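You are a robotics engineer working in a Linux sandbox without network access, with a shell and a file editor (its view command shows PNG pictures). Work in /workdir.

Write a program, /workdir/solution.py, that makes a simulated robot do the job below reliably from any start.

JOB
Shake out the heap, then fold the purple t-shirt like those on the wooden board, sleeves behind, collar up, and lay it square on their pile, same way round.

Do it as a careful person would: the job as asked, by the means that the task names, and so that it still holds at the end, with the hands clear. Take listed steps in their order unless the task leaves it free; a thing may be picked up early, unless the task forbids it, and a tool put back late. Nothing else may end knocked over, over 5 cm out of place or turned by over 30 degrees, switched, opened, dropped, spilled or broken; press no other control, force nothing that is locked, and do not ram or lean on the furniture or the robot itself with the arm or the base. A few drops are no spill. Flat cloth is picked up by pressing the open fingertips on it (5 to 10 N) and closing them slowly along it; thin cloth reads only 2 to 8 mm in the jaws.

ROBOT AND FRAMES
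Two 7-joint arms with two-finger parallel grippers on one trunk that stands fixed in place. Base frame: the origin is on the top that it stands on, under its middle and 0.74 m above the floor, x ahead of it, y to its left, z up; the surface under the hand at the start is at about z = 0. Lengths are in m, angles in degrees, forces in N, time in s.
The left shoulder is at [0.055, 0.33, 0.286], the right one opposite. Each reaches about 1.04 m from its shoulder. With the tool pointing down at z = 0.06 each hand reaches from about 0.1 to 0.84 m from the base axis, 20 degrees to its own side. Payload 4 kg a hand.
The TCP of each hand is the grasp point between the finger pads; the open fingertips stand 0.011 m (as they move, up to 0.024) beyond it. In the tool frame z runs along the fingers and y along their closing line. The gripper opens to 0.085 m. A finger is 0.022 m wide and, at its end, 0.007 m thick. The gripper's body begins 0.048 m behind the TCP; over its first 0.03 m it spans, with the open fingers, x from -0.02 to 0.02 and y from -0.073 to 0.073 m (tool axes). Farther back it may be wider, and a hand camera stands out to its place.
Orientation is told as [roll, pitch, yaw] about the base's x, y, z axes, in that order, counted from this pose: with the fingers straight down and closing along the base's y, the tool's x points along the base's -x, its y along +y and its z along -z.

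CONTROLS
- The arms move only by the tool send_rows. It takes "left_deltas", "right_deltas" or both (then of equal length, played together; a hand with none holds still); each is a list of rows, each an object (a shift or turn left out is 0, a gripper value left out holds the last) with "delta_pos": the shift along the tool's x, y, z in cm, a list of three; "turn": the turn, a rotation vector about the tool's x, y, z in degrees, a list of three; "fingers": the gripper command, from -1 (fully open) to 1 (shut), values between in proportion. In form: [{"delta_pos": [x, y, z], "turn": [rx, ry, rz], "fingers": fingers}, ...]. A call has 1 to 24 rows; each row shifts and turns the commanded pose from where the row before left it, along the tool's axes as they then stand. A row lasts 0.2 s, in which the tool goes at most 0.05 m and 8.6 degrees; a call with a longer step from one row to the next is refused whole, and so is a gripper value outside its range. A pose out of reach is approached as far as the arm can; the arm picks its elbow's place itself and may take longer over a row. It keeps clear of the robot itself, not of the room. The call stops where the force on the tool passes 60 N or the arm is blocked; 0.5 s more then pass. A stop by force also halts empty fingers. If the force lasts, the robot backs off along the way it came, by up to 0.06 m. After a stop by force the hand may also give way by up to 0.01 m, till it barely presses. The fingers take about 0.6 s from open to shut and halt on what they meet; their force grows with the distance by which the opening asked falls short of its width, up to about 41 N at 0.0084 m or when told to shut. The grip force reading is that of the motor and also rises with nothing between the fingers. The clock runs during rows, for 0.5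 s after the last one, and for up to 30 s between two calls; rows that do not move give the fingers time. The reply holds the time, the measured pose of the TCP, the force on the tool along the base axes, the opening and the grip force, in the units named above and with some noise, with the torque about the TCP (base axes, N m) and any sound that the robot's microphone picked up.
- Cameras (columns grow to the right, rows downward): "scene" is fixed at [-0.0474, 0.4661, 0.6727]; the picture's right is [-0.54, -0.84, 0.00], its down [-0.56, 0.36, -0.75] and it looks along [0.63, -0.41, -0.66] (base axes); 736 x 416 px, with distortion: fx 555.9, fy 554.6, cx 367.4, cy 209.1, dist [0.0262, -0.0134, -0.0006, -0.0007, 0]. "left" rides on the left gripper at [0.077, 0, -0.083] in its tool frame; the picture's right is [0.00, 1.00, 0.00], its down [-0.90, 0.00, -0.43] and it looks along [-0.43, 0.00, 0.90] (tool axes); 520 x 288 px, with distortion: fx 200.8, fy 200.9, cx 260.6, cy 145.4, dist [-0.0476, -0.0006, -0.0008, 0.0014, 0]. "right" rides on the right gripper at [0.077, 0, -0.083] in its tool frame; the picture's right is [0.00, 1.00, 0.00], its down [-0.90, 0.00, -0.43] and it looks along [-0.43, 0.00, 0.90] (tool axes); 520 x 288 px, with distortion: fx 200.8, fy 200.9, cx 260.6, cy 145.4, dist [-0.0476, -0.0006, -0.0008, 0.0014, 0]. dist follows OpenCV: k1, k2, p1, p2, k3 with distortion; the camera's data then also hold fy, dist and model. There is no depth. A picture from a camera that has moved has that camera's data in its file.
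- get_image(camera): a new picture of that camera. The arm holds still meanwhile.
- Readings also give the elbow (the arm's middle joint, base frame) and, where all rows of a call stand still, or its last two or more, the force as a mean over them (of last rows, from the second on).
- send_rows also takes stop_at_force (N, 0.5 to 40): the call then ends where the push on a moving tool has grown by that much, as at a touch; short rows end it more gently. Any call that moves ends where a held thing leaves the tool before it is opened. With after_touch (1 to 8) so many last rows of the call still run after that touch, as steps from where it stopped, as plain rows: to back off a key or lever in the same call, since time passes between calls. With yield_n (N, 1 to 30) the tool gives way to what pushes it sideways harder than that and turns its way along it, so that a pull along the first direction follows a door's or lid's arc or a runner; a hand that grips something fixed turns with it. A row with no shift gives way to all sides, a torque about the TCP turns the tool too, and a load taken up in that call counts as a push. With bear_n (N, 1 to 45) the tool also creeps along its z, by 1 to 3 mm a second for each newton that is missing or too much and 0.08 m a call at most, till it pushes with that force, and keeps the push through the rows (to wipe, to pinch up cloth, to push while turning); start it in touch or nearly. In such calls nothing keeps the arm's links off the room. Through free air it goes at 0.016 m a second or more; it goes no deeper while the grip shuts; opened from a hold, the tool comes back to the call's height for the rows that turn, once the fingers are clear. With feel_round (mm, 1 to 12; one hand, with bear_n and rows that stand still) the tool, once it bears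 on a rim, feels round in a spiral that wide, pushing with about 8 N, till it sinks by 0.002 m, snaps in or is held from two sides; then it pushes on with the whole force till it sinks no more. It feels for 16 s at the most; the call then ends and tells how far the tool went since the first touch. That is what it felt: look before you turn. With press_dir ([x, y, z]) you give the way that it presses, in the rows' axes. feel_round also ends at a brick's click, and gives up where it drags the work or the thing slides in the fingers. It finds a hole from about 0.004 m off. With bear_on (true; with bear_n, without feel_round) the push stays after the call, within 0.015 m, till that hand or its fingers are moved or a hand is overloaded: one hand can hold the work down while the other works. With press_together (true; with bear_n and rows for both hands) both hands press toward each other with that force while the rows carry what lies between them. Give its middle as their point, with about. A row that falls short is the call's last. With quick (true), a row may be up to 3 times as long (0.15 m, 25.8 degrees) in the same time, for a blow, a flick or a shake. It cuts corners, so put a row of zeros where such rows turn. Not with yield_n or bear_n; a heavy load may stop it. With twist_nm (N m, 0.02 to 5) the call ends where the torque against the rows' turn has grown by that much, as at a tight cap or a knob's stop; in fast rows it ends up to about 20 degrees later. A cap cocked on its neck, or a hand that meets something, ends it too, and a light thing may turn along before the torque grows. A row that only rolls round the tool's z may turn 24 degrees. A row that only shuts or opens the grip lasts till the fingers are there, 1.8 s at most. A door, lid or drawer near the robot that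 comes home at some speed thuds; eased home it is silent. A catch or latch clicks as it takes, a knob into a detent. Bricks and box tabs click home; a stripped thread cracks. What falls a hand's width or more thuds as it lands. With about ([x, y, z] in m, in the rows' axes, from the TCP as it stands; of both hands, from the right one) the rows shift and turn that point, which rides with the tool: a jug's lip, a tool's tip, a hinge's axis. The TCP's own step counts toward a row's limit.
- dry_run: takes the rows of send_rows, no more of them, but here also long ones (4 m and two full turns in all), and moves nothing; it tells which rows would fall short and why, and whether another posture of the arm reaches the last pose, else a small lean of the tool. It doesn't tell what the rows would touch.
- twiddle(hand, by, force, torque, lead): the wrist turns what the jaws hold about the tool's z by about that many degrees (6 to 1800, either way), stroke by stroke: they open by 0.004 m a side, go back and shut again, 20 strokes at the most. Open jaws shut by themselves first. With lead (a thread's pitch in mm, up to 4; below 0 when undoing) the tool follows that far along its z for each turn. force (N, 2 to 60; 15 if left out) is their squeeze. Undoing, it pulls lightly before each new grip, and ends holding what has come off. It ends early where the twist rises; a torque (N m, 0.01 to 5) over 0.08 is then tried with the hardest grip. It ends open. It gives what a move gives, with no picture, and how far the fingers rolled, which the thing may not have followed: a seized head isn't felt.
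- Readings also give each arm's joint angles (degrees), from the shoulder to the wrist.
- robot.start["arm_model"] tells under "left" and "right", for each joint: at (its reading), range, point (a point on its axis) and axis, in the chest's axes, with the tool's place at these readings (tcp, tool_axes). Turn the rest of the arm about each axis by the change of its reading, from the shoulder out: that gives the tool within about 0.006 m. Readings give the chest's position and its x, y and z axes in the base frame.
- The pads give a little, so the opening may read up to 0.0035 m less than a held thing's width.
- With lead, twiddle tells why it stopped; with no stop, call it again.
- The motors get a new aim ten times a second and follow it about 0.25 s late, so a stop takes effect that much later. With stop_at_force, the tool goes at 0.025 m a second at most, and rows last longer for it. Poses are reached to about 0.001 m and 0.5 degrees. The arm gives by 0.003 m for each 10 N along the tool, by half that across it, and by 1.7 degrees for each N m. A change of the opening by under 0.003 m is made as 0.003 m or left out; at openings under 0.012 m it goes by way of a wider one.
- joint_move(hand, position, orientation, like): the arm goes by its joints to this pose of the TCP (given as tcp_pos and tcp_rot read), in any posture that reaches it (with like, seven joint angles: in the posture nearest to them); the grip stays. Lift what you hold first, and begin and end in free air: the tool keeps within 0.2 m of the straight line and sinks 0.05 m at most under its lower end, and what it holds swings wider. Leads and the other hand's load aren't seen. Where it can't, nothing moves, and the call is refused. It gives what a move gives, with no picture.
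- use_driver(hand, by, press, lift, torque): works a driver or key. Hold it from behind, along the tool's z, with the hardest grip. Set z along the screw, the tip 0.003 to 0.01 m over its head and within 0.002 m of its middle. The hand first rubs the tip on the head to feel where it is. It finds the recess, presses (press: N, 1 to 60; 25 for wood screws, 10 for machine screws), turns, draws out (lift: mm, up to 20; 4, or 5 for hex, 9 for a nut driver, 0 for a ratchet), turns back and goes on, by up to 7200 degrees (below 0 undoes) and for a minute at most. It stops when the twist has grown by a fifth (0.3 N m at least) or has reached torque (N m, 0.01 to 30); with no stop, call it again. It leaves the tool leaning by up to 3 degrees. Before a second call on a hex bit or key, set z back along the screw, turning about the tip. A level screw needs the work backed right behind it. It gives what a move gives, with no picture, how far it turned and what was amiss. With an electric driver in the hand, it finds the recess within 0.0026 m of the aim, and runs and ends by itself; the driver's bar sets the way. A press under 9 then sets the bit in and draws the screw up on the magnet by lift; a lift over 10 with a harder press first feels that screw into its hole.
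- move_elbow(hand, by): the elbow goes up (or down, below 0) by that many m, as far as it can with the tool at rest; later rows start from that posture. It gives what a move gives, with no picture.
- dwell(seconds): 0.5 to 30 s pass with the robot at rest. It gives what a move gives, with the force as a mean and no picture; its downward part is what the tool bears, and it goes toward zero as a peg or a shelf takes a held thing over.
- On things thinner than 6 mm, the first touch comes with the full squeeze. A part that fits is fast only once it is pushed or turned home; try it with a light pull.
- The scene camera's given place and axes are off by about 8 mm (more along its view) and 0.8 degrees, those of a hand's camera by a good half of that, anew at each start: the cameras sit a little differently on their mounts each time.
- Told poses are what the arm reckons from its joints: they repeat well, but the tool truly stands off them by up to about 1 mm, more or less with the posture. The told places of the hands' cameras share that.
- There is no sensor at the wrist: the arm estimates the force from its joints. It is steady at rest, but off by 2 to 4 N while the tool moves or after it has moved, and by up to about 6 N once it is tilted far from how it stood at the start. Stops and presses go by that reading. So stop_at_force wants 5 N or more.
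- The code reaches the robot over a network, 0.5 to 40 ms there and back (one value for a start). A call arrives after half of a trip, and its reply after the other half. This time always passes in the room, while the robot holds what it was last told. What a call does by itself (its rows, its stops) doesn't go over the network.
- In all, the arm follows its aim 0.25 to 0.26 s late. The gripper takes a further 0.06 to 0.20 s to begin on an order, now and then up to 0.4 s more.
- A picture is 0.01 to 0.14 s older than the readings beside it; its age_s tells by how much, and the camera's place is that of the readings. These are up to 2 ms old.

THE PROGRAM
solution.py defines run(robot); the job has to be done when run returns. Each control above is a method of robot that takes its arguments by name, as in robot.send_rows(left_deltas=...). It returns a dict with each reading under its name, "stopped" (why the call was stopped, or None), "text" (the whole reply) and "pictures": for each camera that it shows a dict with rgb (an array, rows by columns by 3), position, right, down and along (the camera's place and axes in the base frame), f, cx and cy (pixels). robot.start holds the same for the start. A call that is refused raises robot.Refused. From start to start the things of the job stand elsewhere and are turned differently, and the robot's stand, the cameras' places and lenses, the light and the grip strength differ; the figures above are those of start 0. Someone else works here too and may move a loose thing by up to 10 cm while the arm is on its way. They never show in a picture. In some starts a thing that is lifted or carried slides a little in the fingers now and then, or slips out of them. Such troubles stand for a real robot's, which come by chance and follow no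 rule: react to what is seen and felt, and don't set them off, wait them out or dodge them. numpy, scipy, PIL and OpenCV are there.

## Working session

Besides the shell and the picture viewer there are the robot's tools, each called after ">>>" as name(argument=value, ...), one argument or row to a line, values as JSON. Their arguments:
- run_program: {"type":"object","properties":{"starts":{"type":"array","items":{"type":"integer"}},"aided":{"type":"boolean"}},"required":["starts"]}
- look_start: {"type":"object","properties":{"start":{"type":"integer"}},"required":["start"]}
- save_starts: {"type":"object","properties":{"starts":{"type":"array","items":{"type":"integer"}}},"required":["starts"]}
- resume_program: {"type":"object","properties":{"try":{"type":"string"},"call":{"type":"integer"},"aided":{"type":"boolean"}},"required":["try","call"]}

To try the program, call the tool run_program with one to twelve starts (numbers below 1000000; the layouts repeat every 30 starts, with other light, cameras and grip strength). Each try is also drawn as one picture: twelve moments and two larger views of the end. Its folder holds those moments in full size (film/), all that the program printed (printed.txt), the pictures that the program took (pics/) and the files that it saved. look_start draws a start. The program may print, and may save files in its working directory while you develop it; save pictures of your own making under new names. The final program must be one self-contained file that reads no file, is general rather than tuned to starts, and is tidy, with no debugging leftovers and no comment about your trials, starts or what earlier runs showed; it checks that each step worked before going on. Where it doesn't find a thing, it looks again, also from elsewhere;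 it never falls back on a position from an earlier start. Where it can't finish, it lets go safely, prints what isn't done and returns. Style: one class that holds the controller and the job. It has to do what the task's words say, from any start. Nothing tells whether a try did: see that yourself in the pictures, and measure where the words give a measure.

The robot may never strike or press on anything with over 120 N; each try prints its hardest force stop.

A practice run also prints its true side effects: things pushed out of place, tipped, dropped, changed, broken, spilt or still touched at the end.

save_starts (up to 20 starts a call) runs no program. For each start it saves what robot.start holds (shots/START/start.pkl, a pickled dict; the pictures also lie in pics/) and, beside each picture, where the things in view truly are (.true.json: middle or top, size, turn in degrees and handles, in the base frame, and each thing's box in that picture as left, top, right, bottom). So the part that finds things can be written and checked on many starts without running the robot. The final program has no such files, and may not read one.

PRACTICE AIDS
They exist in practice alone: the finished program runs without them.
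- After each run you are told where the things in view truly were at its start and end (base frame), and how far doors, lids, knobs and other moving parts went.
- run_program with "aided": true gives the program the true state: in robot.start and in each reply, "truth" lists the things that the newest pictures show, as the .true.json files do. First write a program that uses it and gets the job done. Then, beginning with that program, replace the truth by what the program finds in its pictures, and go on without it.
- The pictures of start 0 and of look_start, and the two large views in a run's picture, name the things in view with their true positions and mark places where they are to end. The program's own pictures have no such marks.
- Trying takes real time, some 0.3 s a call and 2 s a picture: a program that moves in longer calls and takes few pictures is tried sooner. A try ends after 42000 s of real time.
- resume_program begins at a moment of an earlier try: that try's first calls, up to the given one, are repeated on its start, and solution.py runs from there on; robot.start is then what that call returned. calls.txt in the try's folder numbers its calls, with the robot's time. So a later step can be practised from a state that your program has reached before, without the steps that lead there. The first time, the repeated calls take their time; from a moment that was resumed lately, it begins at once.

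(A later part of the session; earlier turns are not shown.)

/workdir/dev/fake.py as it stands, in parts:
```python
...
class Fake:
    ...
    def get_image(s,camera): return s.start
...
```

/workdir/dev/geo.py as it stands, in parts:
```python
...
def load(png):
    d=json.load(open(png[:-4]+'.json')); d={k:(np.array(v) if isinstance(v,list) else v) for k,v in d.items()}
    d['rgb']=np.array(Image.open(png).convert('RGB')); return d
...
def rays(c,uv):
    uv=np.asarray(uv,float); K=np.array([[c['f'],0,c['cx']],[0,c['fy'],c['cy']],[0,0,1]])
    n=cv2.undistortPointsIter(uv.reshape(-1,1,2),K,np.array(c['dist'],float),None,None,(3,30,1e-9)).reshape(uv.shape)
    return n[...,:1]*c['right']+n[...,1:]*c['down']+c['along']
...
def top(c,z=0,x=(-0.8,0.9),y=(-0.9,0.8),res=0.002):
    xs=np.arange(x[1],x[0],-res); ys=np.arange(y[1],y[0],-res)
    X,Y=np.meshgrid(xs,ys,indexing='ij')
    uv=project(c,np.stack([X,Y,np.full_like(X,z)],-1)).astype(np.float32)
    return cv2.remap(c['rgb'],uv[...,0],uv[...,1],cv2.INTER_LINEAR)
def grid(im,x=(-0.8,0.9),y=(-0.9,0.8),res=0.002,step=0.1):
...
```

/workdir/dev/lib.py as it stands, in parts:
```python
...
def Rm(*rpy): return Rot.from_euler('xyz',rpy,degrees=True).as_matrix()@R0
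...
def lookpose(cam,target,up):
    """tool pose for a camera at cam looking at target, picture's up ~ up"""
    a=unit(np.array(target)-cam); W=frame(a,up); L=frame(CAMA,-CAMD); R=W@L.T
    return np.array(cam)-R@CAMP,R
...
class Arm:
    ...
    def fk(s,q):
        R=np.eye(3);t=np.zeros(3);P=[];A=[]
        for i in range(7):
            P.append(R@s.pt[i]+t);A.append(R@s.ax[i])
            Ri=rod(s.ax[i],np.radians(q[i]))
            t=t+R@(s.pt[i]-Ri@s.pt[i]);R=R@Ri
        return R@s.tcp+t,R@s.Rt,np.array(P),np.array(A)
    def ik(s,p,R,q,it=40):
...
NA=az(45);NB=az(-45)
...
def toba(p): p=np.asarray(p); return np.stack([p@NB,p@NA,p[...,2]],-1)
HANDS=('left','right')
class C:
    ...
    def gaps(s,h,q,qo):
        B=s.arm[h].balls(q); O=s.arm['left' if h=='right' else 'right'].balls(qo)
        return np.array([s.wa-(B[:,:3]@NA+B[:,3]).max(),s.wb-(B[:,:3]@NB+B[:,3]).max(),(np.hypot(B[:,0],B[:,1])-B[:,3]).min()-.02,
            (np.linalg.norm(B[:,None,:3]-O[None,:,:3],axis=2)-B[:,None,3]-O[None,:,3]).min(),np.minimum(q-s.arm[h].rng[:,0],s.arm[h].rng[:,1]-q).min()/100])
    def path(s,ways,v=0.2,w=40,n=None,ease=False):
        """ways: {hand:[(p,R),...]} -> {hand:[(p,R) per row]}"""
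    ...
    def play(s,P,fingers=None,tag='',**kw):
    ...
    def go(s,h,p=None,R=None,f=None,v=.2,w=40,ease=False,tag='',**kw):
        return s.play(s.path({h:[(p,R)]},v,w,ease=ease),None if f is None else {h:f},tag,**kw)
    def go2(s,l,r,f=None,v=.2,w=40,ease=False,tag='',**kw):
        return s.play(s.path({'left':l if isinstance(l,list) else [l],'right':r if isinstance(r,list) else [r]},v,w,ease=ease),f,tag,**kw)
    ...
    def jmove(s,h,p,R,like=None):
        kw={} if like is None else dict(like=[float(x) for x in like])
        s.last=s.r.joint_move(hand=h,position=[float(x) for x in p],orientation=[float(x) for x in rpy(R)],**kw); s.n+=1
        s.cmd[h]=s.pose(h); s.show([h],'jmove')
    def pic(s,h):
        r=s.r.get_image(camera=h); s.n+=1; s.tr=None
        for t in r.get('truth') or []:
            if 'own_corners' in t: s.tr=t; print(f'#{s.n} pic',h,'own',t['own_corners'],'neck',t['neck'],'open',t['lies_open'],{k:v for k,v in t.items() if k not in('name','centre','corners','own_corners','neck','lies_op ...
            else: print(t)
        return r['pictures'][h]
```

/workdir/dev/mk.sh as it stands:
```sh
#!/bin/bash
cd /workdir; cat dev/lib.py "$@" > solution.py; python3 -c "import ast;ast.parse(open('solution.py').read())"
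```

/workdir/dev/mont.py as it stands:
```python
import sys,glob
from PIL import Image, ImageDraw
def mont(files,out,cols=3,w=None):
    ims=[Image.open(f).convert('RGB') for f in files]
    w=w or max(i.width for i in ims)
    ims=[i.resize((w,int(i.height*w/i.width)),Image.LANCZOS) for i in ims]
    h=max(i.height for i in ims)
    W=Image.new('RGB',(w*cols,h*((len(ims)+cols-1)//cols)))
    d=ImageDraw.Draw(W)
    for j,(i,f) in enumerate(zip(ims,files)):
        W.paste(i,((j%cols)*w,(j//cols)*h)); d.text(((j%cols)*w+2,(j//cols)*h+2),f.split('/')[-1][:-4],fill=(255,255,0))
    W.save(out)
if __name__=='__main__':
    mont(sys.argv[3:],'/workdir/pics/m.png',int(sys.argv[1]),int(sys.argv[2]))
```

```bash
cd /workdir; python3 - <<'EOF'
s=open('dev/lib.py').read()
s=s.replace('''        return np.array([s.wa-(B[:,:3]@NA+B[:,3]).max(),s.wb-(B[:,:3]@NB+B[:,3]).max(),''','''        sh=np.maximum(s.wb-SHELF[0]-B[:,:3]@NB,np.maximum(SHELF[1]-B[:,2],B[:,2]-SHELF[2]))-B[:,3]
        return np.array([s.wa-(B[:,:3]@NA+B[:,3]).max(),min(sh.min(),s.wb-(B[:,:3]@NB+B[:,3]).max()),''')
s=s.replace("HANDS=('left','right')","HANDS=('left','right'); SHELF=(.25,.88,1.3)")
s=s.replace('''    def pic(s,h):''','''    def reach(s,h,p,R,tries=30):
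        """joint_move to the best clear posture"""
        rg=np.random.default_rng(0); q0=s.q(h); qo=s.q('left' if h=='right' else 'right'); best=None
        for k in range(tries):
            q,ok=s.arm[h].ik(np.array(p,float),R,np.clip(q0+rg.normal(0,10+2*k,7),s.arm[h].rng[:,0],s.arm[h].rng[:,1]),80)
            if not ok: continue
            g=min(s.gaps(h,q0+(q-q0)*t,qo).min() for t in np.linspace(.1,1,10))
            sc=min(g,.05)*4000-np.linalg.norm(q-q0)
            if best is None or sc>best[0]: best=(sc,g,q)
        if best[1]<.02: print('  !! reach',best)
        q=best[2]; m=int(np.abs(q-q0).max()//70)+1
        for i in range(1,m+1):
            qi=q0+(q-q0)*i/m; s.jmove(h,*s.arm[h].fk(qi)[:2],qi)
    def pic(s,h):''')
open('dev/lib.py','w').write(s)
EOF
cat > dev/e2.py <<'EOF'
def run(robot):
    c=C(robot)
    c.go2(([.22,.28,.38],Rm(0,0,-60)),([.33,-.02,.35],Rm(0,0,-90)))
    c.reach('left',*lookpose(np.array([.12,.33,.55]),[.38,-.1,.7],[0,0,-1]))
    c.pic('left')
    c.reach('left',*lookpose(np.array([.1,.3,.95]),[.38,-.1,.95],[0,0,-1]))
    c.pic('left')
    c.reach('left',*lookpose(np.array([.1,.3,.95]),[0,-.1,1.1],[0,0,-1]))
    c.pic('left')
    c.go('right',[.2,-.12,.36],Rm(0,0,-160))
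    c.go('right',[.05,-.15,.36],Rm(0,0,-180))
    c.pic('right')
    c.go('right',[-.12,-.2,.36],Rm(0,0,-180))
    c.pic('right')
    c.go('right',[-.2,-.22,.25],Rm(0,0,-180))
    c.pic('right')
    c.pic('left')
EOF
dev/mk.sh dev/e2.py; python3 dev/fake.py 0 | grep -v pic
```

```text
#1 t2.9 rt0  l [0.22 0.28 0.38] [  0.  -0. -60.] q [-54 -30 -32 108 -16  98 -96] F [0.0, 0.0, 0.0] w 0.0851 0.0 
#1 t2.9 rt0  r [ 0.33 -0.02  0.35] [ -0.   0. -90.] q [63 14 18 83 -4 84 46] F [0.0, 0.0, 0.0] w 0.0851 0.2 
#2 t2.9 rt0 jmove l [0.211 0.222 0.466] [ -1. -38. -56.] q [-34 -34   4 111 -37 104 -96] F [0.0, 0.0, 0.0] w 0.0851 0.0 
#3 t2.9 rt0 jmove l [0.169 0.25  0.613] [ -0. -81. -59.] q [-13 -39  40 113 -59 110 -95] F [0.0, 0.0, 0.0] w 0.0851 0.0 Traceback (most recent call last):
  File "/workdir/dev/fake.py", line 35, in <module>
    g={}; exec(open('/workdir/solution.py').read(),g); g['run'](Fake(int(sys.argv[1]),eval(sys.argv[2]) if len(sys.argv)>2 else None))
                                                       ~~~~~~~~^^^^^^^^^^^^^^^^^^^^^^^^^^^^^^^^^^^^^^^^^^^^^^^^^^^^^^^^^^^^^^^^^^^^^^^
  File "<string>", line 150, in run
  File "<string>", line 135, in reach
TypeError: 'NoneType' object is not subscriptable
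```

```bash
cd /workdir; sed -i 's/\[.1,.3,.95\]),\[.38,-.1,.95\],\[0,0,-1\]/[.15,.25,.92]),[.38,-.1,.92],[0,0,1]/; s/\[.1,.3,.95\]),\[0,-.1,1.1\],\[0,0,-1\]/[.1,.25,.92]),[0,-.1,1.1],[0,0,1]/' dev/e2.py; dev/mk.sh dev/e2.py; python3 dev/fake.py 0 | grep -v pic
```

```text
#1 t2.9 rt0  l [0.22 0.28 0.38] [  0.  -0. -60.] q [-54 -30 -32 108 -16  98 -96] F [0.0, 0.0, 0.0] w 0.0851 0.0 
#1 t2.9 rt0  r [ 0.33 -0.02  0.35] [ -0.   0. -90.] q [63 14 18 83 -4 84 46] F [0.0, 0.0, 0.0] w 0.0851 0.2 
#2 t2.9 rt0 jmove l [0.211 0.222 0.466] [ -1. -38. -56.] q [-34 -34   4 111 -37 104 -96] F [0.0, 0.0, 0.0] w 0.0851 0.0 
#3 t2.9 rt0 jmove l [0.169 0.25  0.613] [ -0. -81. -59.] q [-13 -39  40 113 -59 110 -95] F [0.0, 0.0, 0.0] w 0.0851 0.0 
#5 t2.9 rt1 jmove l [0.193 0.219 0.714] [  93.  -29. -145.] q [-27 -37  29 109 -80 108 -45] F [0.0, 0.0, 0.0] w 0.0851 0.0 
#6 t2.9 rt1 jmove l [0.206 0.187 0.807] [ 107.   29. -135.] q [ -41  -36   18  106 -101  106    6] F [0.0, 0.0, 0.0] w 0.0851 0.0 
#7 t2.9 rt1 jmove l [0.209 0.16  0.886] [180.  64. -57.] q [ -55  -35    7  102 -121  104   56] F [0.0, 0.0, 0.0] w 0.0851 0.0 
#9 t2.9 rt1 jmove l [0.069 0.142 0.938] [-180.   38. -106.] q [ -32  -37   -7  113 -156  102   49] F [0.0, 0.0, 0.0] w 0.0851 0.0 
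#11 t5.2 rt1  r [ 0.2  -0.12  0.36] [  -0.    0. -160.] q [ 73  -9  14 105   2  84 -39] F [0.0, 0.0, 0.0] w 0.0851 0.2 
#12 t6.5 rt1  r [ 0.05 -0.15  0.36] [  -0.   -0. -180.] q [ 76 -19 -10 111  -3  87 -86] F [0.0, 0.0, 0.0] w 0.0851 0.2 
#14 t8.0 rt1  r [-0.12 -0.2   0.36] [  -0.   -0. -180.] q [  78  -19  -43  106  -13   88 -119] F [0.0, 0.0, 0.0] w 0.0851 0.2 
#16 t9.3 rt1  r [-0.2  -0.22  0.25] [  0.   0. 180.] q [  48   -9  -97  116  -10   63 -141] F [0.0, 0.0, 0.0] w 0.0851 0.2 
```

>>> run_program(
  starts=[0],
  aided=true,
)

```text
start 0: the program ran to its end; ended at 28 s after 18 calls; force stops 0; side effects: none; picture: runs/007_start0/film.png
truly, at the start (base frame, m): daisy t-shirt middle [0.36, 0.194, 0.044], its own corners (two of the hem, then the upper outer ends) [[0.3, 0.12, 0.004], [0.354, 0.215, 0.002], [0.396, 0.046, 0.012], [0.269, 0.186, 0.001]], the middle of its top edge [0.46, 0.251, 0.004], 12% lying open
truly, at the end (base frame, m): daisy t-shirt middle [0.36, 0.194, 0.044], its own corners (two of the hem, then the upper outer ends) [[0.3, 0.12, 0.004], [0.354, 0.215, 0.002], [0.396, 0.046, 0.012], [0.269, 0.186, 0.001]], the middle of its top edge [0.46, 0.251, 0.004], 12% lying open; folded pink top middle [-0.323, -0.239, 0.037], turned -115.0 degrees; folded cream top middle [-0.315, -0.236, 0.018], turned -117.0 degrees; pile board middle [-0.315, -0.238, 0.004], turned -116.0 degrees
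2 {'top_z': 0.145}
#11 t23.0 rt16  r [ 0.2  -0.12  0.36] [   0.    0. -160.] q [ 69  -9  10 104   2  84 -39] F [-0.1, -1.0, 1.1] w 0.0851 0.0 
#12 t25.1 rt17  r [ 0.05  -0.149  0.361] [   0.    0. -180.] q [ 74 -19 -12 111  -4  88 -85] F [-0.3, -2.1, 1.7] w 0.0851 0.0 
#13 pic right own [[0.3, 0.12, 0.004], [0.354, 0.215, 0.002], [0.396, 0.046, 0.012], [0.269, 0.186, 0.001]] neck [0.46, 0.251, 0.004] open 0.12 {'top_z': 0.145}
#14 t26.6 rt18  r [-0.12  -0.199  0.36 ] [  -0.    0. -180.] q [  75  -20  -44  106  -14   88 -118] F [0.0, -0.5, 2.1] w 0.0851 0.1 
#15 pic right own [[0.3, 0.12, 0.004], [0.354, 0.215, 0.002], [0.396, 0.046, 0.012], [0.269, 0.186, 0.001]] neck [0.46, 0.251, 0.004] open 0.12 {'top_z': 0.145}
{'name': 'folded pink top', 'centre': [-0.323, -0.239, 0.037], 'size': [0.286, 0.372, 0.02], 'yaw': -115.0, 'tilt': 0, 'foot_top_z': [0.028, 0.047]}
{'name': 'folded cream top', 'centre': [-0.315, -0.236, 0.018], 'size': [0.286, 0.372, 0.02], 'yaw': -117.0, 'tilt': 0, 'foot_top_z': [0.008, 0.028]}
{'name': 'pile board', 'centre': [-0.315, -0.238, 0.004], 'size': [0.31, 0.38, 0.008], 'yaw': -116.0, 'tilt': 0, 'foot_top_z': [0.0, 0.008]}
#16 t28.1 rt19  r [-0.199 -0.219  0.25 ] [  -0.    0. -180.] q [  51  -19  -85  116  -20   68 -127] F [-0.2, -1.3, 3.1] w 0.0851 0.1 
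#17 pic right own [[0.3, 0.12, 0.004], [0.354, 0.215, 0.002], [0.396, 0.046, 0.012], [0.269, 0.186, 0.001]] neck [0.46, 0.251, 0.004] open 0.12 {'top_z': 0.145}
{'name': 'folded pink top', 'centre': [-0.323, -0.239, 0.037], 'size': [0.286, 0.372, 0.02], 'yaw': -115.0, 'tilt': 0, 'foot_top_z': [0.028, 0.047]}
{'name': 'folded cream top', 'centre': [-0.315, -0.236, 0.018], 'size': [0.286, 0.372, 0.02], 'yaw': -117.0, 'tilt': 0, 'foot_top_z': [0.008, 0.028]}
{'name': 'pile board', 'centre': [-0.315, -0.238, 0.004], 'size': [0.31, 0.38, 0.008], 'yaw': -116.0, 'tilt': 0, 'foot_top_z': [0.0, 0.008]}
#18 pic left own [[0.3, 0.12, 0.004], [0.354, 0.215, 0.002], [0.396, 0.046, 0.012], [0.269, 0.186, 0.001]] neck [0.46, 0.251, 0.004] open 0.12 {'top_z': 0.145}
{'name': 'folded pink top', 'centre': [-0.323, -0.239, 0.037], 'size': [0.286, 0.372, 0.02], 'yaw': -115.0, 'tilt': 0, 'foot_top_z': [0.028, 0.047]}
{'name': 'folded cream top', 'centre': [-0.315, -0.236, 0.018], 'size': [0.286, 0.372, 0.02], 'yaw': -117.0, 'tilt': 0, 'foot_top_z': [0.008, 0.028]}
{'name': 'pile board', 'centre': [-0.315, -0.238, 0.004], 'size': [0.31, 0.38, 0.008], 'yaw': -116.0, 'tilt': 0, 'foot_top_z': [0.0, 0.008]}
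```

```bash
cd /workdir; d=$(ls -d runs/* | tail -1); grep -v 'pic ' $d/printed.txt | cut -c1-200 | head -12; python3 dev/mont.py 3 520 $(ls $d/pics/*.png | grep -v 000_)
```

```text
#1 t3.0 rt2  l [0.219 0.28  0.381] [  0.   0. -60.] q [-54 -30 -32 108 -16  98 -97] F [-1.0, 1.1, 1.3] w 0.0851 0.0 
#1 t3.0 rt2  r [ 0.33 -0.02  0.35] [ -0.   0. -90.] q [62 14 18 84 -4 84 46] F [0.6, -3.1, 2.4] w 0.0851 0.0 
#2 t5.6 rt3 jmove l [0.21  0.222 0.466] [ -1. -38. -56.] q [-34 -34   4 110 -37 104 -96] F [-2.7, 2.0, 0.2] w 0.0851 0.0 
#3 t7.8 rt5 jmove l [0.168 0.249 0.613] [  0. -81. -59.] q [-14 -39  40 113 -59 110 -95] F [-2.2, -2.1, -1.9] w 0.0851 0.1 
#5 t11.4 rt8 jmove l [0.193 0.218 0.715] [  93.  -29. -145.] q [-28 -37  29 109 -80 109 -45] F [-2.7, -2.1, -3.0] w 0.0851 0.1 
#6 t14.7 rt10 jmove l [0.205 0.187 0.807] [ 107.   29. -135.] q [ -39  -37   19  106 -100  104    6] F [-4.9, -1.7, -2.1] w 0.0851 0.1 
#7 t18.0 rt12 jmove l [0.209 0.16  0.886] [180.  65. -57.] q [ -51  -35    8  102 -119  102   58] F [-4.8, 0.2, -2.6] w 0.0851 0.1 
#9 t20.6 rt14 jmove l [0.069 0.142 0.938] [-180.   38. -106.] q [ -26  -37   -6  113 -153  100   53] F [-2.4, -3.3, -3.0] w 0.0851 0.1 
#11 t23.0 rt16  r [ 0.2  -0.12  0.36] [   0.    0. -160.] q [ 69  -9  10 104   2  84 -39] F [-0.1, -1.0, 1.1] w 0.0851 0.0 
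#12 t25.1 rt17  r [ 0.05  -0.149  0.361] [   0.    0. -180.] q [ 74 -19 -12 111  -4  88 -85] F [-0.3, -2.1, 1.7] w 0.0851 0.0 
#14 t26.6 rt18  r [-0.12  -0.199  0.36 ] [  -0.    0. -180.] q [  75  -20  -44  106  -14   88 -118] F [0.0, -0.5, 2.1] w 0.0851 0.1 
{'name': 'folded pink top', 'centre': [-0.323, -0.239, 0.037], 'size': [0.286, 0.372, 0.02], 'yaw': -115.0, 'tilt': 0, 'foot_top_z': [0.028, 0.047]}
```

View /workdir/pics/m.png

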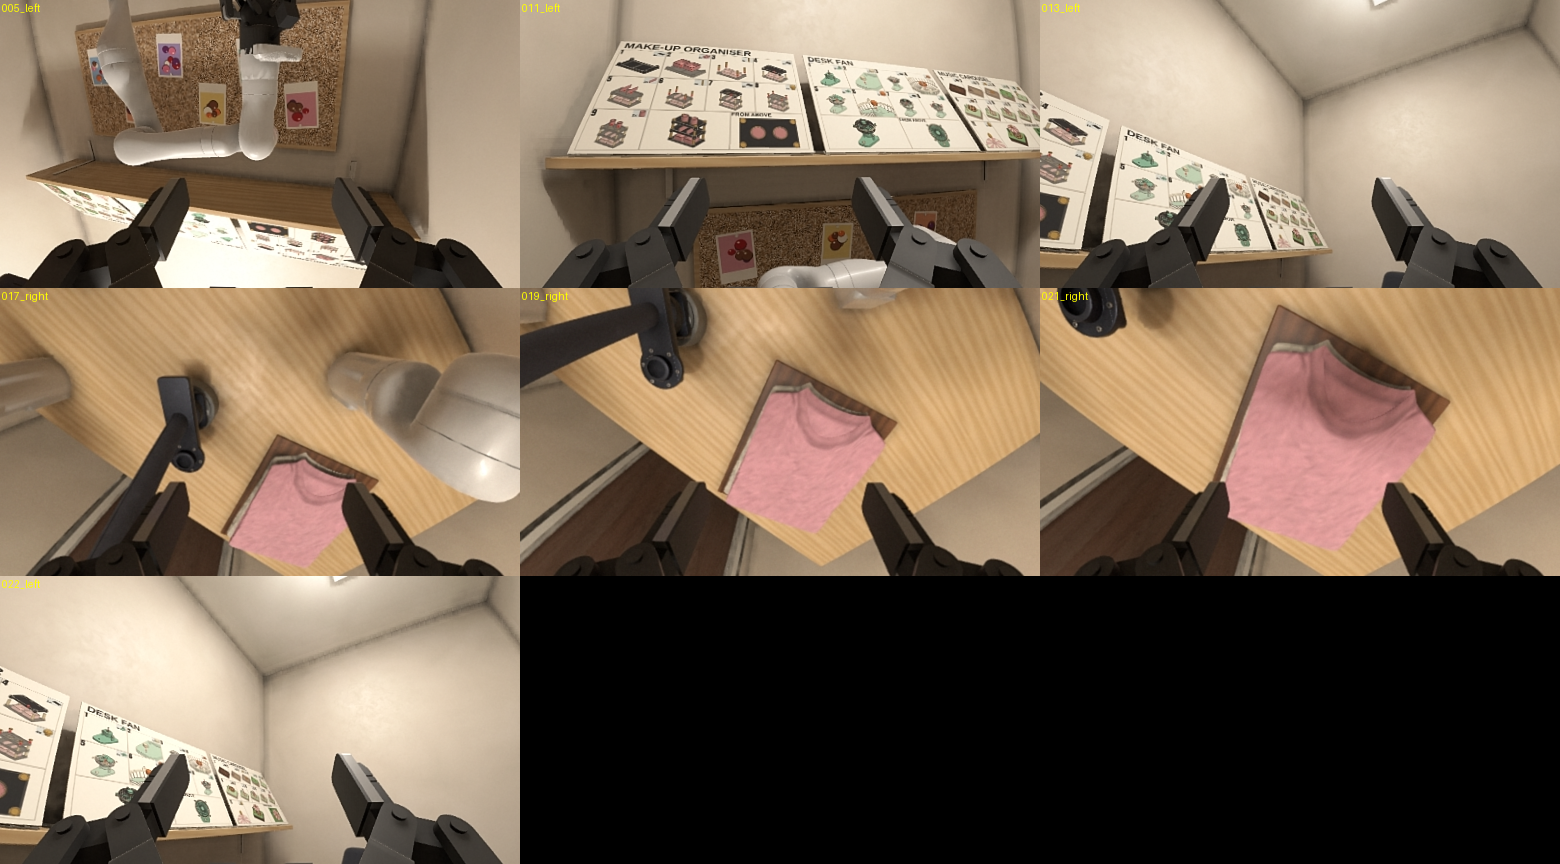

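```bash
cd /workdir; python3 -c "
import sys; sys.path.insert(0,'dev')
from geo import *
from lib import NA,NB,toba
d='runs/007_start0/pics/'
c5,c11,c13=[load(d+n+'_left.png') for n in ('005','011','013')]
def tri(obs):
    A=np.zeros((3,3));b=np.zeros(3)
    for c,uv in obs:
        r=rays(c,[uv])[0];r/=np.linalg.norm(r);M=np.eye(3)-np.outer(r,r);A+=M;b+=M@c['position']
    return np.linalg.solve(A,b)
# front edge lines: intersect in (b,z)
def bz(c,uv):
    r=toba(rays(c,[uv])[0]);p=toba(c['position']);return p[[0,2]],r[[0,2]]
for u1,u2 in (((260,208),(250,168)),((100,187),(450,161))):
    p1,r1=bz(c5,u1);p2,r2=bz(c11,u2);t=np.linalg.solve(np.array([r1,-r2]).T,p2-p1);print('shelf front',p1+r1*t[0])
r=rays(c13,[[240,276]])[0];p=c13['position'];t=-(p[:2]@r[:2])/(r[:2]@r[:2]);print('post top?',p+t*r)
ims=[grid(top(load(d+p+'.png'),z=0.047,x=(-.6,0),y=(-.55,.05),res=.001),x=(-.6,0),y=(-.55,.05),res=.001) for p in ('019_right','021_right')]
Image.fromarray(np.hstack(ims)).save('pics/m.png')
"
```

```text
shelf front [0.322 0.875]
shelf front [0.306 0.881]
post top? [ 0.049 -0.009  0.887]
```

View /workdir/pics/m.png

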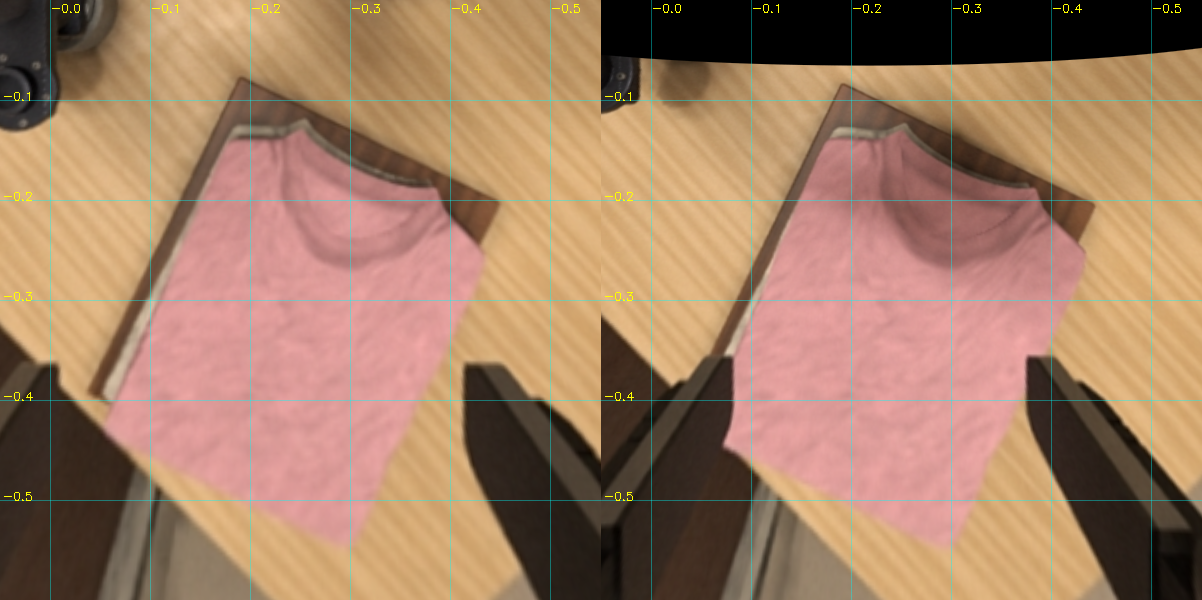

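```bash
cd /workdir
sed -i 's/SHELF=(.25,.88,1.3)/SHELF=(.20,.865,1.3)/' dev/lib.py
cat > dev/e3.py <<'EOF'
def run(robot):
    c=C(robot); c.show=lambda *a:0
    c.play(c.path({'right':[([.33,-.02,.35],Rm(0,0,-90)),([.2,-.12,.36],Rm(0,0,-160)),([.05,-.15,.36],Rm(0,0,-180)),([-.12,-.2,.36],Rm(0,0,-180))]}))
    r=robot.get_image(camera='right')
    json.dump(r['truth'],open('truth.json','w'))
EOF
dev/mk.sh dev/e3.py
```

```text
(no output)
```

>>> run_program(
  starts=[1,2,3,4,5,6,7,8,9,10,13,17],
  aided=true,
)

```text
start 1: the program ran to its end; ended at 7 s after 3 calls; force stops 0; side effects: none; picture: runs/008_start1/film.png
truly, at the start (base frame, m): daisy t-shirt middle [0.413, 0.259, 0.044], its own corners (two of the hem, then the upper outer ends) [[0.363, 0.18, 0.004], [0.405, 0.279, 0.002], [0.467, 0.118, 0.012], [0.324, 0.241, 0.001]], the middle of its top edge [0.506, 0.328, 0.004], 12% lying open
truly, at the end (base frame, m): daisy t-shirt middle [0.413, 0.259, 0.044], its own corners (two of the hem, then the upper outer ends) [[0.363, 0.18, 0.004], [0.405, 0.279, 0.002], [0.467, 0.118, 0.012], [0.324, 0.241, 0.001]], the middle of its top edge [0.506, 0.328, 0.004], 12% lying open; folded pink top middle [-0.23, -0.138, 0.037], turned -120.0 degrees; folded cream top middle [-0.222, -0.135, 0.018], turned -123.0 degrees; pile board middle [-0.223, -0.138, 0.004], turned -121.0 degrees

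start 2: the program ran to its end; ended at 7 s after 3 calls; force stops 0; side effects: none; picture: runs/008_start2/film.png
truly, at the start (base frame, m): daisy t-shirt middle [0.286, 0.045, 0.044], its own corners (two of the hem, then the upper outer ends) [[0.222, -0.025, 0.004], [0.28, 0.066, 0.002], [0.313, -0.104, 0.012], [0.195, 0.043, 0.001]], the middle of its top edge [0.389, 0.096, 0.004], 12% lying open
truly, at the end (base frame, m): daisy t-shirt middle [0.286, 0.045, 0.044], its own corners (two of the hem, then the upper outer ends) [[0.222, -0.025, 0.004], [0.28, 0.066, 0.002], [0.313, -0.104, 0.012], [0.195, 0.043, 0.001]], the middle of its top edge [0.389, 0.096, 0.004], 12% lying open; folded pink top middle [-0.381, -0.341, 0.037], turned -141.0 degrees; folded cream top middle [-0.372, -0.342, 0.018], turned -144.0 degrees

start 3: the program ran to its end; ended at 7 s after 3 calls; force stops 0; side effects: none; picture: runs/008_start3/film.png
truly, at the start (base frame, m): daisy t-shirt middle [0.251, 0.071, 0.044], its own corners (two of the hem, then the upper outer ends) [[0.213, -0.015, 0.004], [0.239, 0.09, 0.002], [0.325, -0.061, 0.012], [0.165, 0.04, 0.001]], the middle of its top edge [0.332, 0.153, 0.004], 12% lying open
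truly, at the end (base frame, m): daisy t-shirt middle [0.251, 0.071, 0.044], its own corners (two of the hem, then the upper outer ends) [[0.213, -0.015, 0.004], [0.239, 0.09, 0.002], [0.325, -0.061, 0.012], [0.165, 0.04, 0.001]], the middle of its top edge [0.332, 0.153, 0.004], 12% lying open

start 4: the program ran to its end; ended at 8 s after 3 calls; force stops 0; side effects: none; picture: runs/008_start4/film.png
truly, at the start (base frame, m): daisy t-shirt middle [0.246, 0.087, 0.044], its own corners (two of the hem, then the upper outer ends) [[0.172, 0.029, 0.004], [0.244, 0.109, 0.002], [0.249, -0.064, 0.012], [0.156, 0.1, 0.001]], the middle of its top edge [0.356, 0.121, 0.004], 12% lying open
truly, at the end (base frame, m): daisy t-shirt middle [0.246, 0.087, 0.044], its own corners (two of the hem, then the upper outer ends) [[0.172, 0.029, 0.004], [0.244, 0.109, 0.002], [0.249, -0.064, 0.012], [0.156, 0.1, 0.001]], the middle of its top edge [0.356, 0.121, 0.004], 12% lying open

start 5: the program ran to its end; ended at 7 s after 3 calls; force stops 0; side effects: none; picture: runs/008_start5/film.png
truly, at the start (base frame, m): daisy t-shirt middle [0.408, 0.201, 0.044], its own corners (two of the hem, then the upper outer ends) [[0.338, 0.138, 0.004], [0.405, 0.223, 0.002], [0.422, 0.05, 0.012], [0.317, 0.207, 0.001]], the middle of its top edge [0.516, 0.242, 0.004], 12% lying open
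truly, at the end (base frame, m): daisy t-shirt middle [0.408, 0.201, 0.044], its own corners (two of the hem, then the upper outer ends) [[0.338, 0.138, 0.004], [0.405, 0.223, 0.002], [0.422, 0.05, 0.012], [0.317, 0.207, 0.001]], the middle of its top edge [0.516, 0.242, 0.004], 12% lying open; folded pink top middle [-0.264, -0.25, 0.037], turned -141.0 degrees; folded cream top middle [-0.256, -0.251, 0.018], turned -143.0 degrees; pile board middle [-0.257, -0.253, 0.004], turned -142.0 degrees

start 6: the program ran to its end; ended at 8 s after 3 calls; force stops 0; side effects: none; picture: runs/008_start6/film.png
truly, at the start (base frame, m): daisy t-shirt middle [0.402, 0.353, 0.044], its own corners (two of the hem, then the upper outer ends) [[0.325, 0.299, 0.004], [0.402, 0.375, 0.002], [0.396, 0.201, 0.012], [0.313, 0.371, 0.001]], the middle of its top edge [0.514, 0.379, 0.004], 12% lying open
truly, at the end (base frame, m): daisy t-shirt middle [0.402, 0.353, 0.044], its own corners (two of the hem, then the upper outer ends) [[0.325, 0.299, 0.004], [0.402, 0.375, 0.002], [0.396, 0.201, 0.012], [0.313, 0.371, 0.001]], the middle of its top edge [0.514, 0.379, 0.004], 12% lying open; folded pink top middle [-0.229, -0.127, 0.037], turned -124.0 degrees; folded cream top middle [-0.221, -0.125, 0.018], turned -126.0 degrees; pile board middle [-0.221, -0.128, 0.004], turned -125.0 degrees

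start 7: the program ran to its end; ended at 7 s after 3 calls; force stops 0; side effects: none; picture: runs/008_start7/film.png
truly, at the start (base frame, m): daisy t-shirt middle [0.311, 0.276, 0.044], its own corners (two of the hem, then the upper outer ends) [[0.252, 0.202, 0.004], [0.304, 0.297, 0.002], [0.349, 0.129, 0.012], [0.22, 0.267, 0.001]], the middle of its top edge [0.41, 0.334, 0.004], 12% lying open
truly, at the end (base frame, m): daisy t-shirt middle [0.311, 0.276, 0.044], its own corners (two of the hem, then the upper outer ends) [[0.252, 0.202, 0.004], [0.304, 0.297, 0.002], [0.349, 0.129, 0.012], [0.22, 0.267, 0.001]], the middle of its top edge [0.41, 0.334, 0.004], 12% lying open; folded pink top middle [-0.307, -0.239, 0.037], turned -128.0 degrees; folded cream top middle [-0.299, -0.237, 0.018], turned -130.0 degrees; pile board middle [-0.299, -0.24, 0.004], turned -129.0 degrees

start 8: the program ran to its end; ended at 8 s after 3 calls; force stops 0; side effects: none; picture: runs/008_start8/film.png
truly, at the start (base frame, m): daisy t-shirt middle [0.251, 0.144, 0.044], its own corners (two of the hem, then the upper outer ends) [[0.173, 0.09, 0.004], [0.251, 0.165, 0.002], [0.244, -0.008, 0.012], [0.162, 0.162, 0.001]], the middle of its top edge [0.363, 0.17, 0.004], 12% lying open
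truly, at the end (base frame, m): daisy t-shirt middle [0.251, 0.144, 0.044], its own corners (two of the hem, then the upper outer ends) [[0.173, 0.09, 0.004], [0.251, 0.165, 0.002], [0.244, -0.008, 0.012], [0.162, 0.162, 0.001]], the middle of its top edge [0.363, 0.17, 0.004], 12% lying open; folded pink top middle [-0.381, -0.271, 0.037], turned -125.0 degrees; folded cream top middle [-0.372, -0.269, 0.018], turned -128.0 degrees; pile board middle [-0.373, -0.272, 0.004], turned -126.0 degrees

start 9: the program ran to its end; ended at 7 s after 3 calls; force stops 0; side effects: none; picture: runs/008_start9/film.png
truly, at the start (base frame, m): daisy t-shirt middle [0.271, 0.124, 0.044], its own corners (two of the hem, then the upper outer ends) [[0.215, 0.048, 0.004], [0.264, 0.145, 0.002], [0.314, -0.021, 0.012], [0.181, 0.112, 0.001]], the middle of its top edge [0.368, 0.186, 0.004], 12% lying open
truly, at the end (base frame, m): daisy t-shirt middle [0.271, 0.124, 0.044], its own corners (two of the hem, then the upper outer ends) [[0.215, 0.048, 0.004], [0.264, 0.145, 0.002], [0.314, -0.021, 0.012], [0.181, 0.112, 0.001]], the middle of its top edge [0.368, 0.186, 0.004], 12% lying open; folded pink top middle [-0.398, -0.305, 0.037], turned -144.0 degrees; folded cream top middle [-0.389, -0.306, 0.018], turned -147.0 degrees

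start 10: the program ran to its end; ended at 7 s after 3 calls; force stops 0; side effects: none; picture: runs/008_start10/film.png
truly, at the start (base frame, m): daisy t-shirt middle [0.418, 0.151, 0.044], its own corners (two of the hem, then the upper outer ends) [[0.361, 0.076, 0.004], [0.411, 0.172, 0.002], [0.459, 0.005, 0.012], [0.328, 0.141, 0.001]], the middle of its top edge [0.516, 0.211, 0.004], 12% lying open
truly, at the end (base frame, m): daisy t-shirt middle [0.418, 0.151, 0.044], its own corners (two of the hem, then the upper outer ends) [[0.361, 0.076, 0.004], [0.411, 0.172, 0.002], [0.459, 0.005, 0.012], [0.328, 0.141, 0.001]], the middle of its top edge [0.516, 0.211, 0.004], 12% lying open; folded pink top middle [-0.334, -0.318, 0.037], turned -122.0 degrees; folded cream top middle [-0.326, -0.316, 0.018], turned -125.0 degrees; pile board middle [-0.326, -0.318, 0.004], turned -123.0 degrees

start 13: the program ran to its end; ended at 7 s after 3 calls; force stops 0; side effects: none; picture: runs/008_start13/film.png
truly, at the start (base frame, m): daisy t-shirt middle [0.32, 0.042, 0.044], its own corners (two of the hem, then the upper outer ends) [[0.275, -0.041, 0.004], [0.31, 0.062, 0.002], [0.384, -0.096, 0.012], [0.232, 0.018, 0.001]], the middle of its top edge [0.408, 0.117, 0.004], 12% lying open
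truly, at the end (base frame, m): daisy t-shirt middle [0.32, 0.042, 0.044], its own corners (two of the hem, then the upper outer ends) [[0.275, -0.041, 0.004], [0.31, 0.062, 0.002], [0.384, -0.096, 0.012], [0.232, 0.018, 0.001]], the middle of its top edge [0.408, 0.117, 0.004], 12% lying open

start 17: the program ran to its end; ended at 7 s after 3 calls; force stops 0; side effects: none; picture: runs/008_start17/film.png
truly, at the start (base frame, m): daisy t-shirt middle [0.248, 0.203, 0.044], its own corners (two of the hem, then the upper outer ends) [[0.201, 0.121, 0.004], [0.238, 0.223, 0.002], [0.309, 0.064, 0.012], [0.159, 0.18, 0.001]], the middle of its top edge [0.336, 0.277, 0.004], 12% lying open
truly, at the end (base frame, m): daisy t-shirt middle [0.248, 0.203, 0.044], its own corners (two of the hem, then the upper outer ends) [[0.201, 0.121, 0.004], [0.238, 0.223, 0.002], [0.309, 0.064, 0.012], [0.159, 0.18, 0.001]], the middle of its top edge [0.336, 0.277, 0.004], 12% lying open; folded pink top middle [-0.392, -0.324, 0.037], turned -134.0 degrees; folded cream top middle [-0.383, -0.324, 0.018], turned -137.0 degrees
```

```bash
cd /workdir; python3 dev/mont.py 4 390 $(ls -d runs/* | tail -12 | while read d; do ls $d/pics/*right.png | tail -1; done)
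```

```text
(no output)
```

View /workdir/pics/m.png

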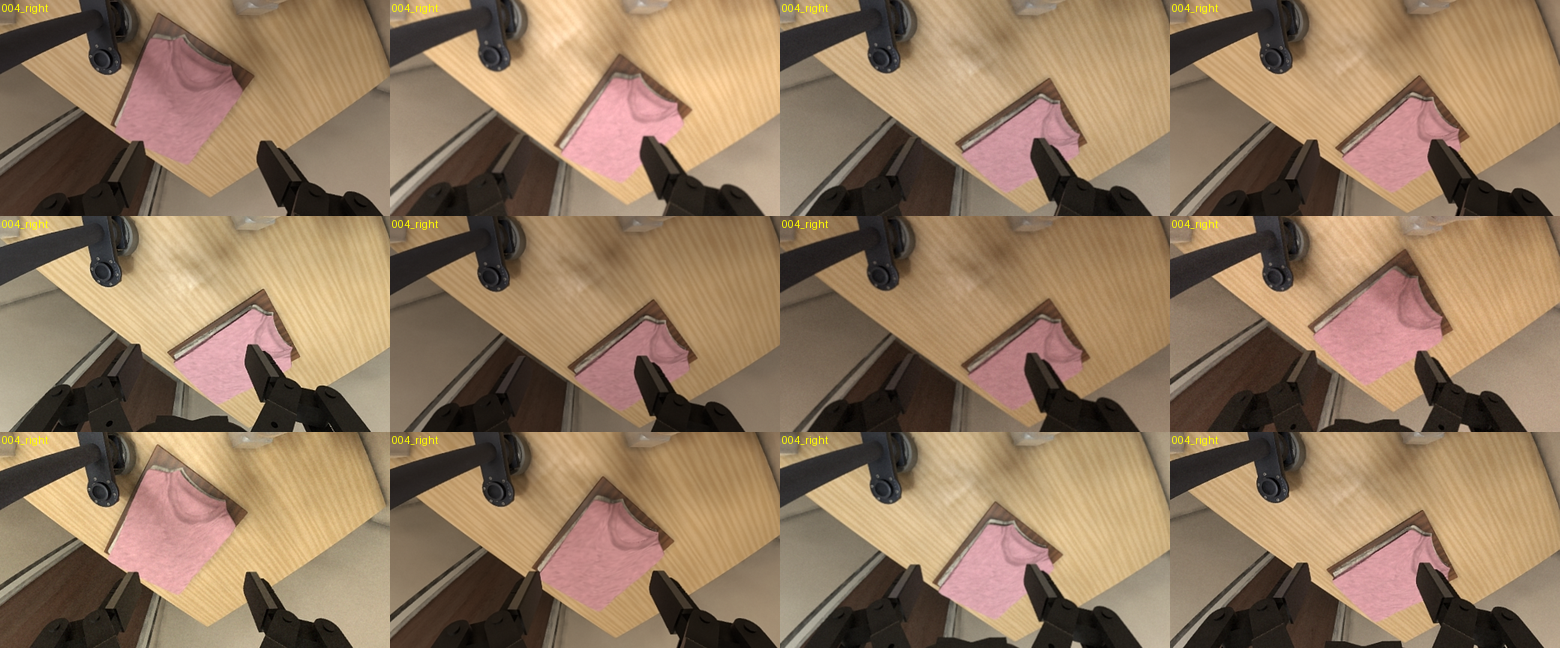

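```bash
cd /workdir
cat > dev/vis.py <<'EOF'
def project(c,P):
    P=np.asarray(P,float)-c['position']
    z=P@c['along']; zz=np.maximum(z,1e-3); x=P@c['right']/zz; y=P@c['down']/zz
    k1,k2,p1,p2,k3=c['dist']; r2=x*x+y*y
    g=1+k1*r2+k2*r2**2+k3*r2**3
    xd=x*g+2*p1*x*y+p2*(r2+2*x*x); yd=y*g+p1*(r2+2*y*y)+2*p2*x*y
    u=c['f']*xd+c['cx']; v=c['fy']*yd+c['cy']
    bad=(z<0.01)|(r2>(3.5 if c['f']<300 else 1))
    return np.stack([np.where(bad,-1e4,u),np.where(bad,-1e4,v)],-1)
def rays(c,uv):
    uv=np.asarray(uv,float); K=np.array([[c['f'],0,c['cx']],[0,c['fy'],c['cy']],[0,0,1]])
    n=cv2.undistortPointsIter(uv.reshape(-1,1,2),K,np.array(c['dist'],float),None,None,(3,30,1e-9)).reshape(uv.shape)
    return n[...,:1]*c['right']+n[...,1:]*c['down']+c['along']
def onplane(c,uv,z=0):
    d=rays(c,uv); t=(z-c['position'][2])/d[...,2]
    return c['position']+d*t[...,None]
def sample(c,im,P,fill=np.nan):
    uv=project(c,P).astype(np.float32)
    return cv2.remap(im.astype(np.float32),uv[...,0],uv[...,1],cv2.INTER_LINEAR,borderValue=(fill,)*4)
def purple(c):
    f=cv2.GaussianBlur(c['rgb'].astype(np.float32),(0,0),.8)+4; r,g,b=f[...,0],f[...,1],f[...,2]
    return (b>1.13*g)&(b>.93*r)&(r>.98*g)&(b>22)
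def find_walls(pics):
    s=np.arange(.25,.9,.002); t=np.arange(-.35,.9,.004); out=[]
    maps=[]
    for c in pics:
        f=cv2.GaussianBlur(c['rgb'].astype(np.float32),(0,0),1)+2
        w=np.log(f[...,0]/f[...,2]); w[(cv2.dilate((purple(c)|(f.max(2)<55)).astype(np.uint8),np.ones((7,7)))>0)]=np.nan
        maps.append(w)
    for n,m in ((NA,NB),(NB,NA)):
        P=s[:,None,None]*n+t[None,:,None]*m; sc=0
        for c,w in zip(pics,maps):
            M=sample(c,w,P); d=np.nan_to_num(M[:-6]-M[6:]); sc=sc+np.clip(d,-.15,.15).sum(1)
        out.append((float(s[3:-3][sc.argmax()]),float(sc.max())))
    return out
EOF
cat > dev/t2.py <<'EOF'
import sys; sys.path.insert(0,'dev')
from lib import *
exec(open('dev/vis.py').read())
for i in range(20):
    st=pickle.load(open(f'shots/{i}/start.pkl','rb')); p=st['pictures']
    t=json.load(open(f'shots/{i}/pics/000_left.true.json'))['things'][0]
    print(i,np.array(find_walls([p['left'],p['right']])).ravel(),np.array(find_walls([p['left']]))[:,0],np.array(find_walls([p['right']]))[:,0],toba(t['centre'])[:2],toba(t['own_corners'][2])[:2])
EOF
python3 dev/t2.py
```

```text
0 [ 0.586 25.537  0.498 37.091] [0.584 0.496] [0.606 0.5  ] [0.117 0.392] [0.247 0.313]
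1 [ 0.694 30.236  0.498 37.242] [0.692 0.494] [0.698 0.502] [0.109 0.475] [0.247 0.414]
2 [ 0.432 32.74   0.54  35.46 ] [0.44  0.546] [0.428 0.538] [0.17  0.234] [0.295 0.148]
3 [ 0.436 37.321  0.548 34.703] [0.436 0.544] [0.436 0.552] [0.127 0.228] [0.273 0.187]
4 [ 0.434 37.785  0.552 24.831] [0.438 0.534] [0.432 0.552] [0.112 0.235] [0.221 0.131]
5 [ 0.634 32.665  0.544 31.602] [0.634 0.558] [0.634 0.544] [0.146 0.431] [0.263 0.334]
6 [ 0.68  34.57   0.496 42.725] [0.682 0.494] [0.68  0.496] [0.035 0.534] [0.138 0.422]
7 [ 0.584 29.199  0.496 34.385] [0.582 0.496] [0.598 0.492] [0.025 0.415] [0.156 0.338]
8 [ 0.48  43.062  0.494 36.224] [0.484 0.496] [0.48  0.492] [0.076 0.279] [0.178 0.167]
9 [ 0.48  42.295  0.488 24.656] [0.486 0.48 ] [0.478 0.492] [0.104 0.279] [0.237 0.207]
10 [ 0.536 38.343  0.546 38.079] [0.536 0.542] [0.536 0.546] [0.189 0.402] [0.321 0.328]
11 [ 0.584 36.081  0.492 13.595] [0.582 0.484] [0.59  0.498] [0.048 0.387] [0.134 0.263]
12 [ 0.686 31.572  0.486 32.112] [0.686 0.502] [0.69 0.48] [0.092 0.482] [0.192 0.368]
13 [ 0.436 45.047  0.548 38.333] [0.434 0.546] [0.438 0.548] [0.197 0.256] [0.339 0.204]
14 [ 0.488 47.596  0.548 35.884] [0.488 0.546] [0.488 0.55 ] [0.071 0.3  ] [0.219 0.267]
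15 [ 0.532 44.481  0.542 40.264] [0.532 0.54 ] [0.532 0.542] [0.146 0.332] [0.284 0.269]
16 [ 0.486 32.527  0.5   30.562] [0.492 0.504] [0.486 0.494] [0.153 0.346] [0.246 0.226]
17 [ 0.488 42.653  0.496 26.938] [0.486 0.504] [0.492 0.496] [0.032 0.319] [0.173 0.264]
18 [ 0.582 37.967  0.494 36.129] [0.586 0.498] [0.58  0.494] [0.121 0.383] [0.252 0.308]
19 [ 0.484 35.706  0.508 34.427] [0.484 0.512] [0.492 0.506] [0.042 0.353] [0.18  0.291]
```

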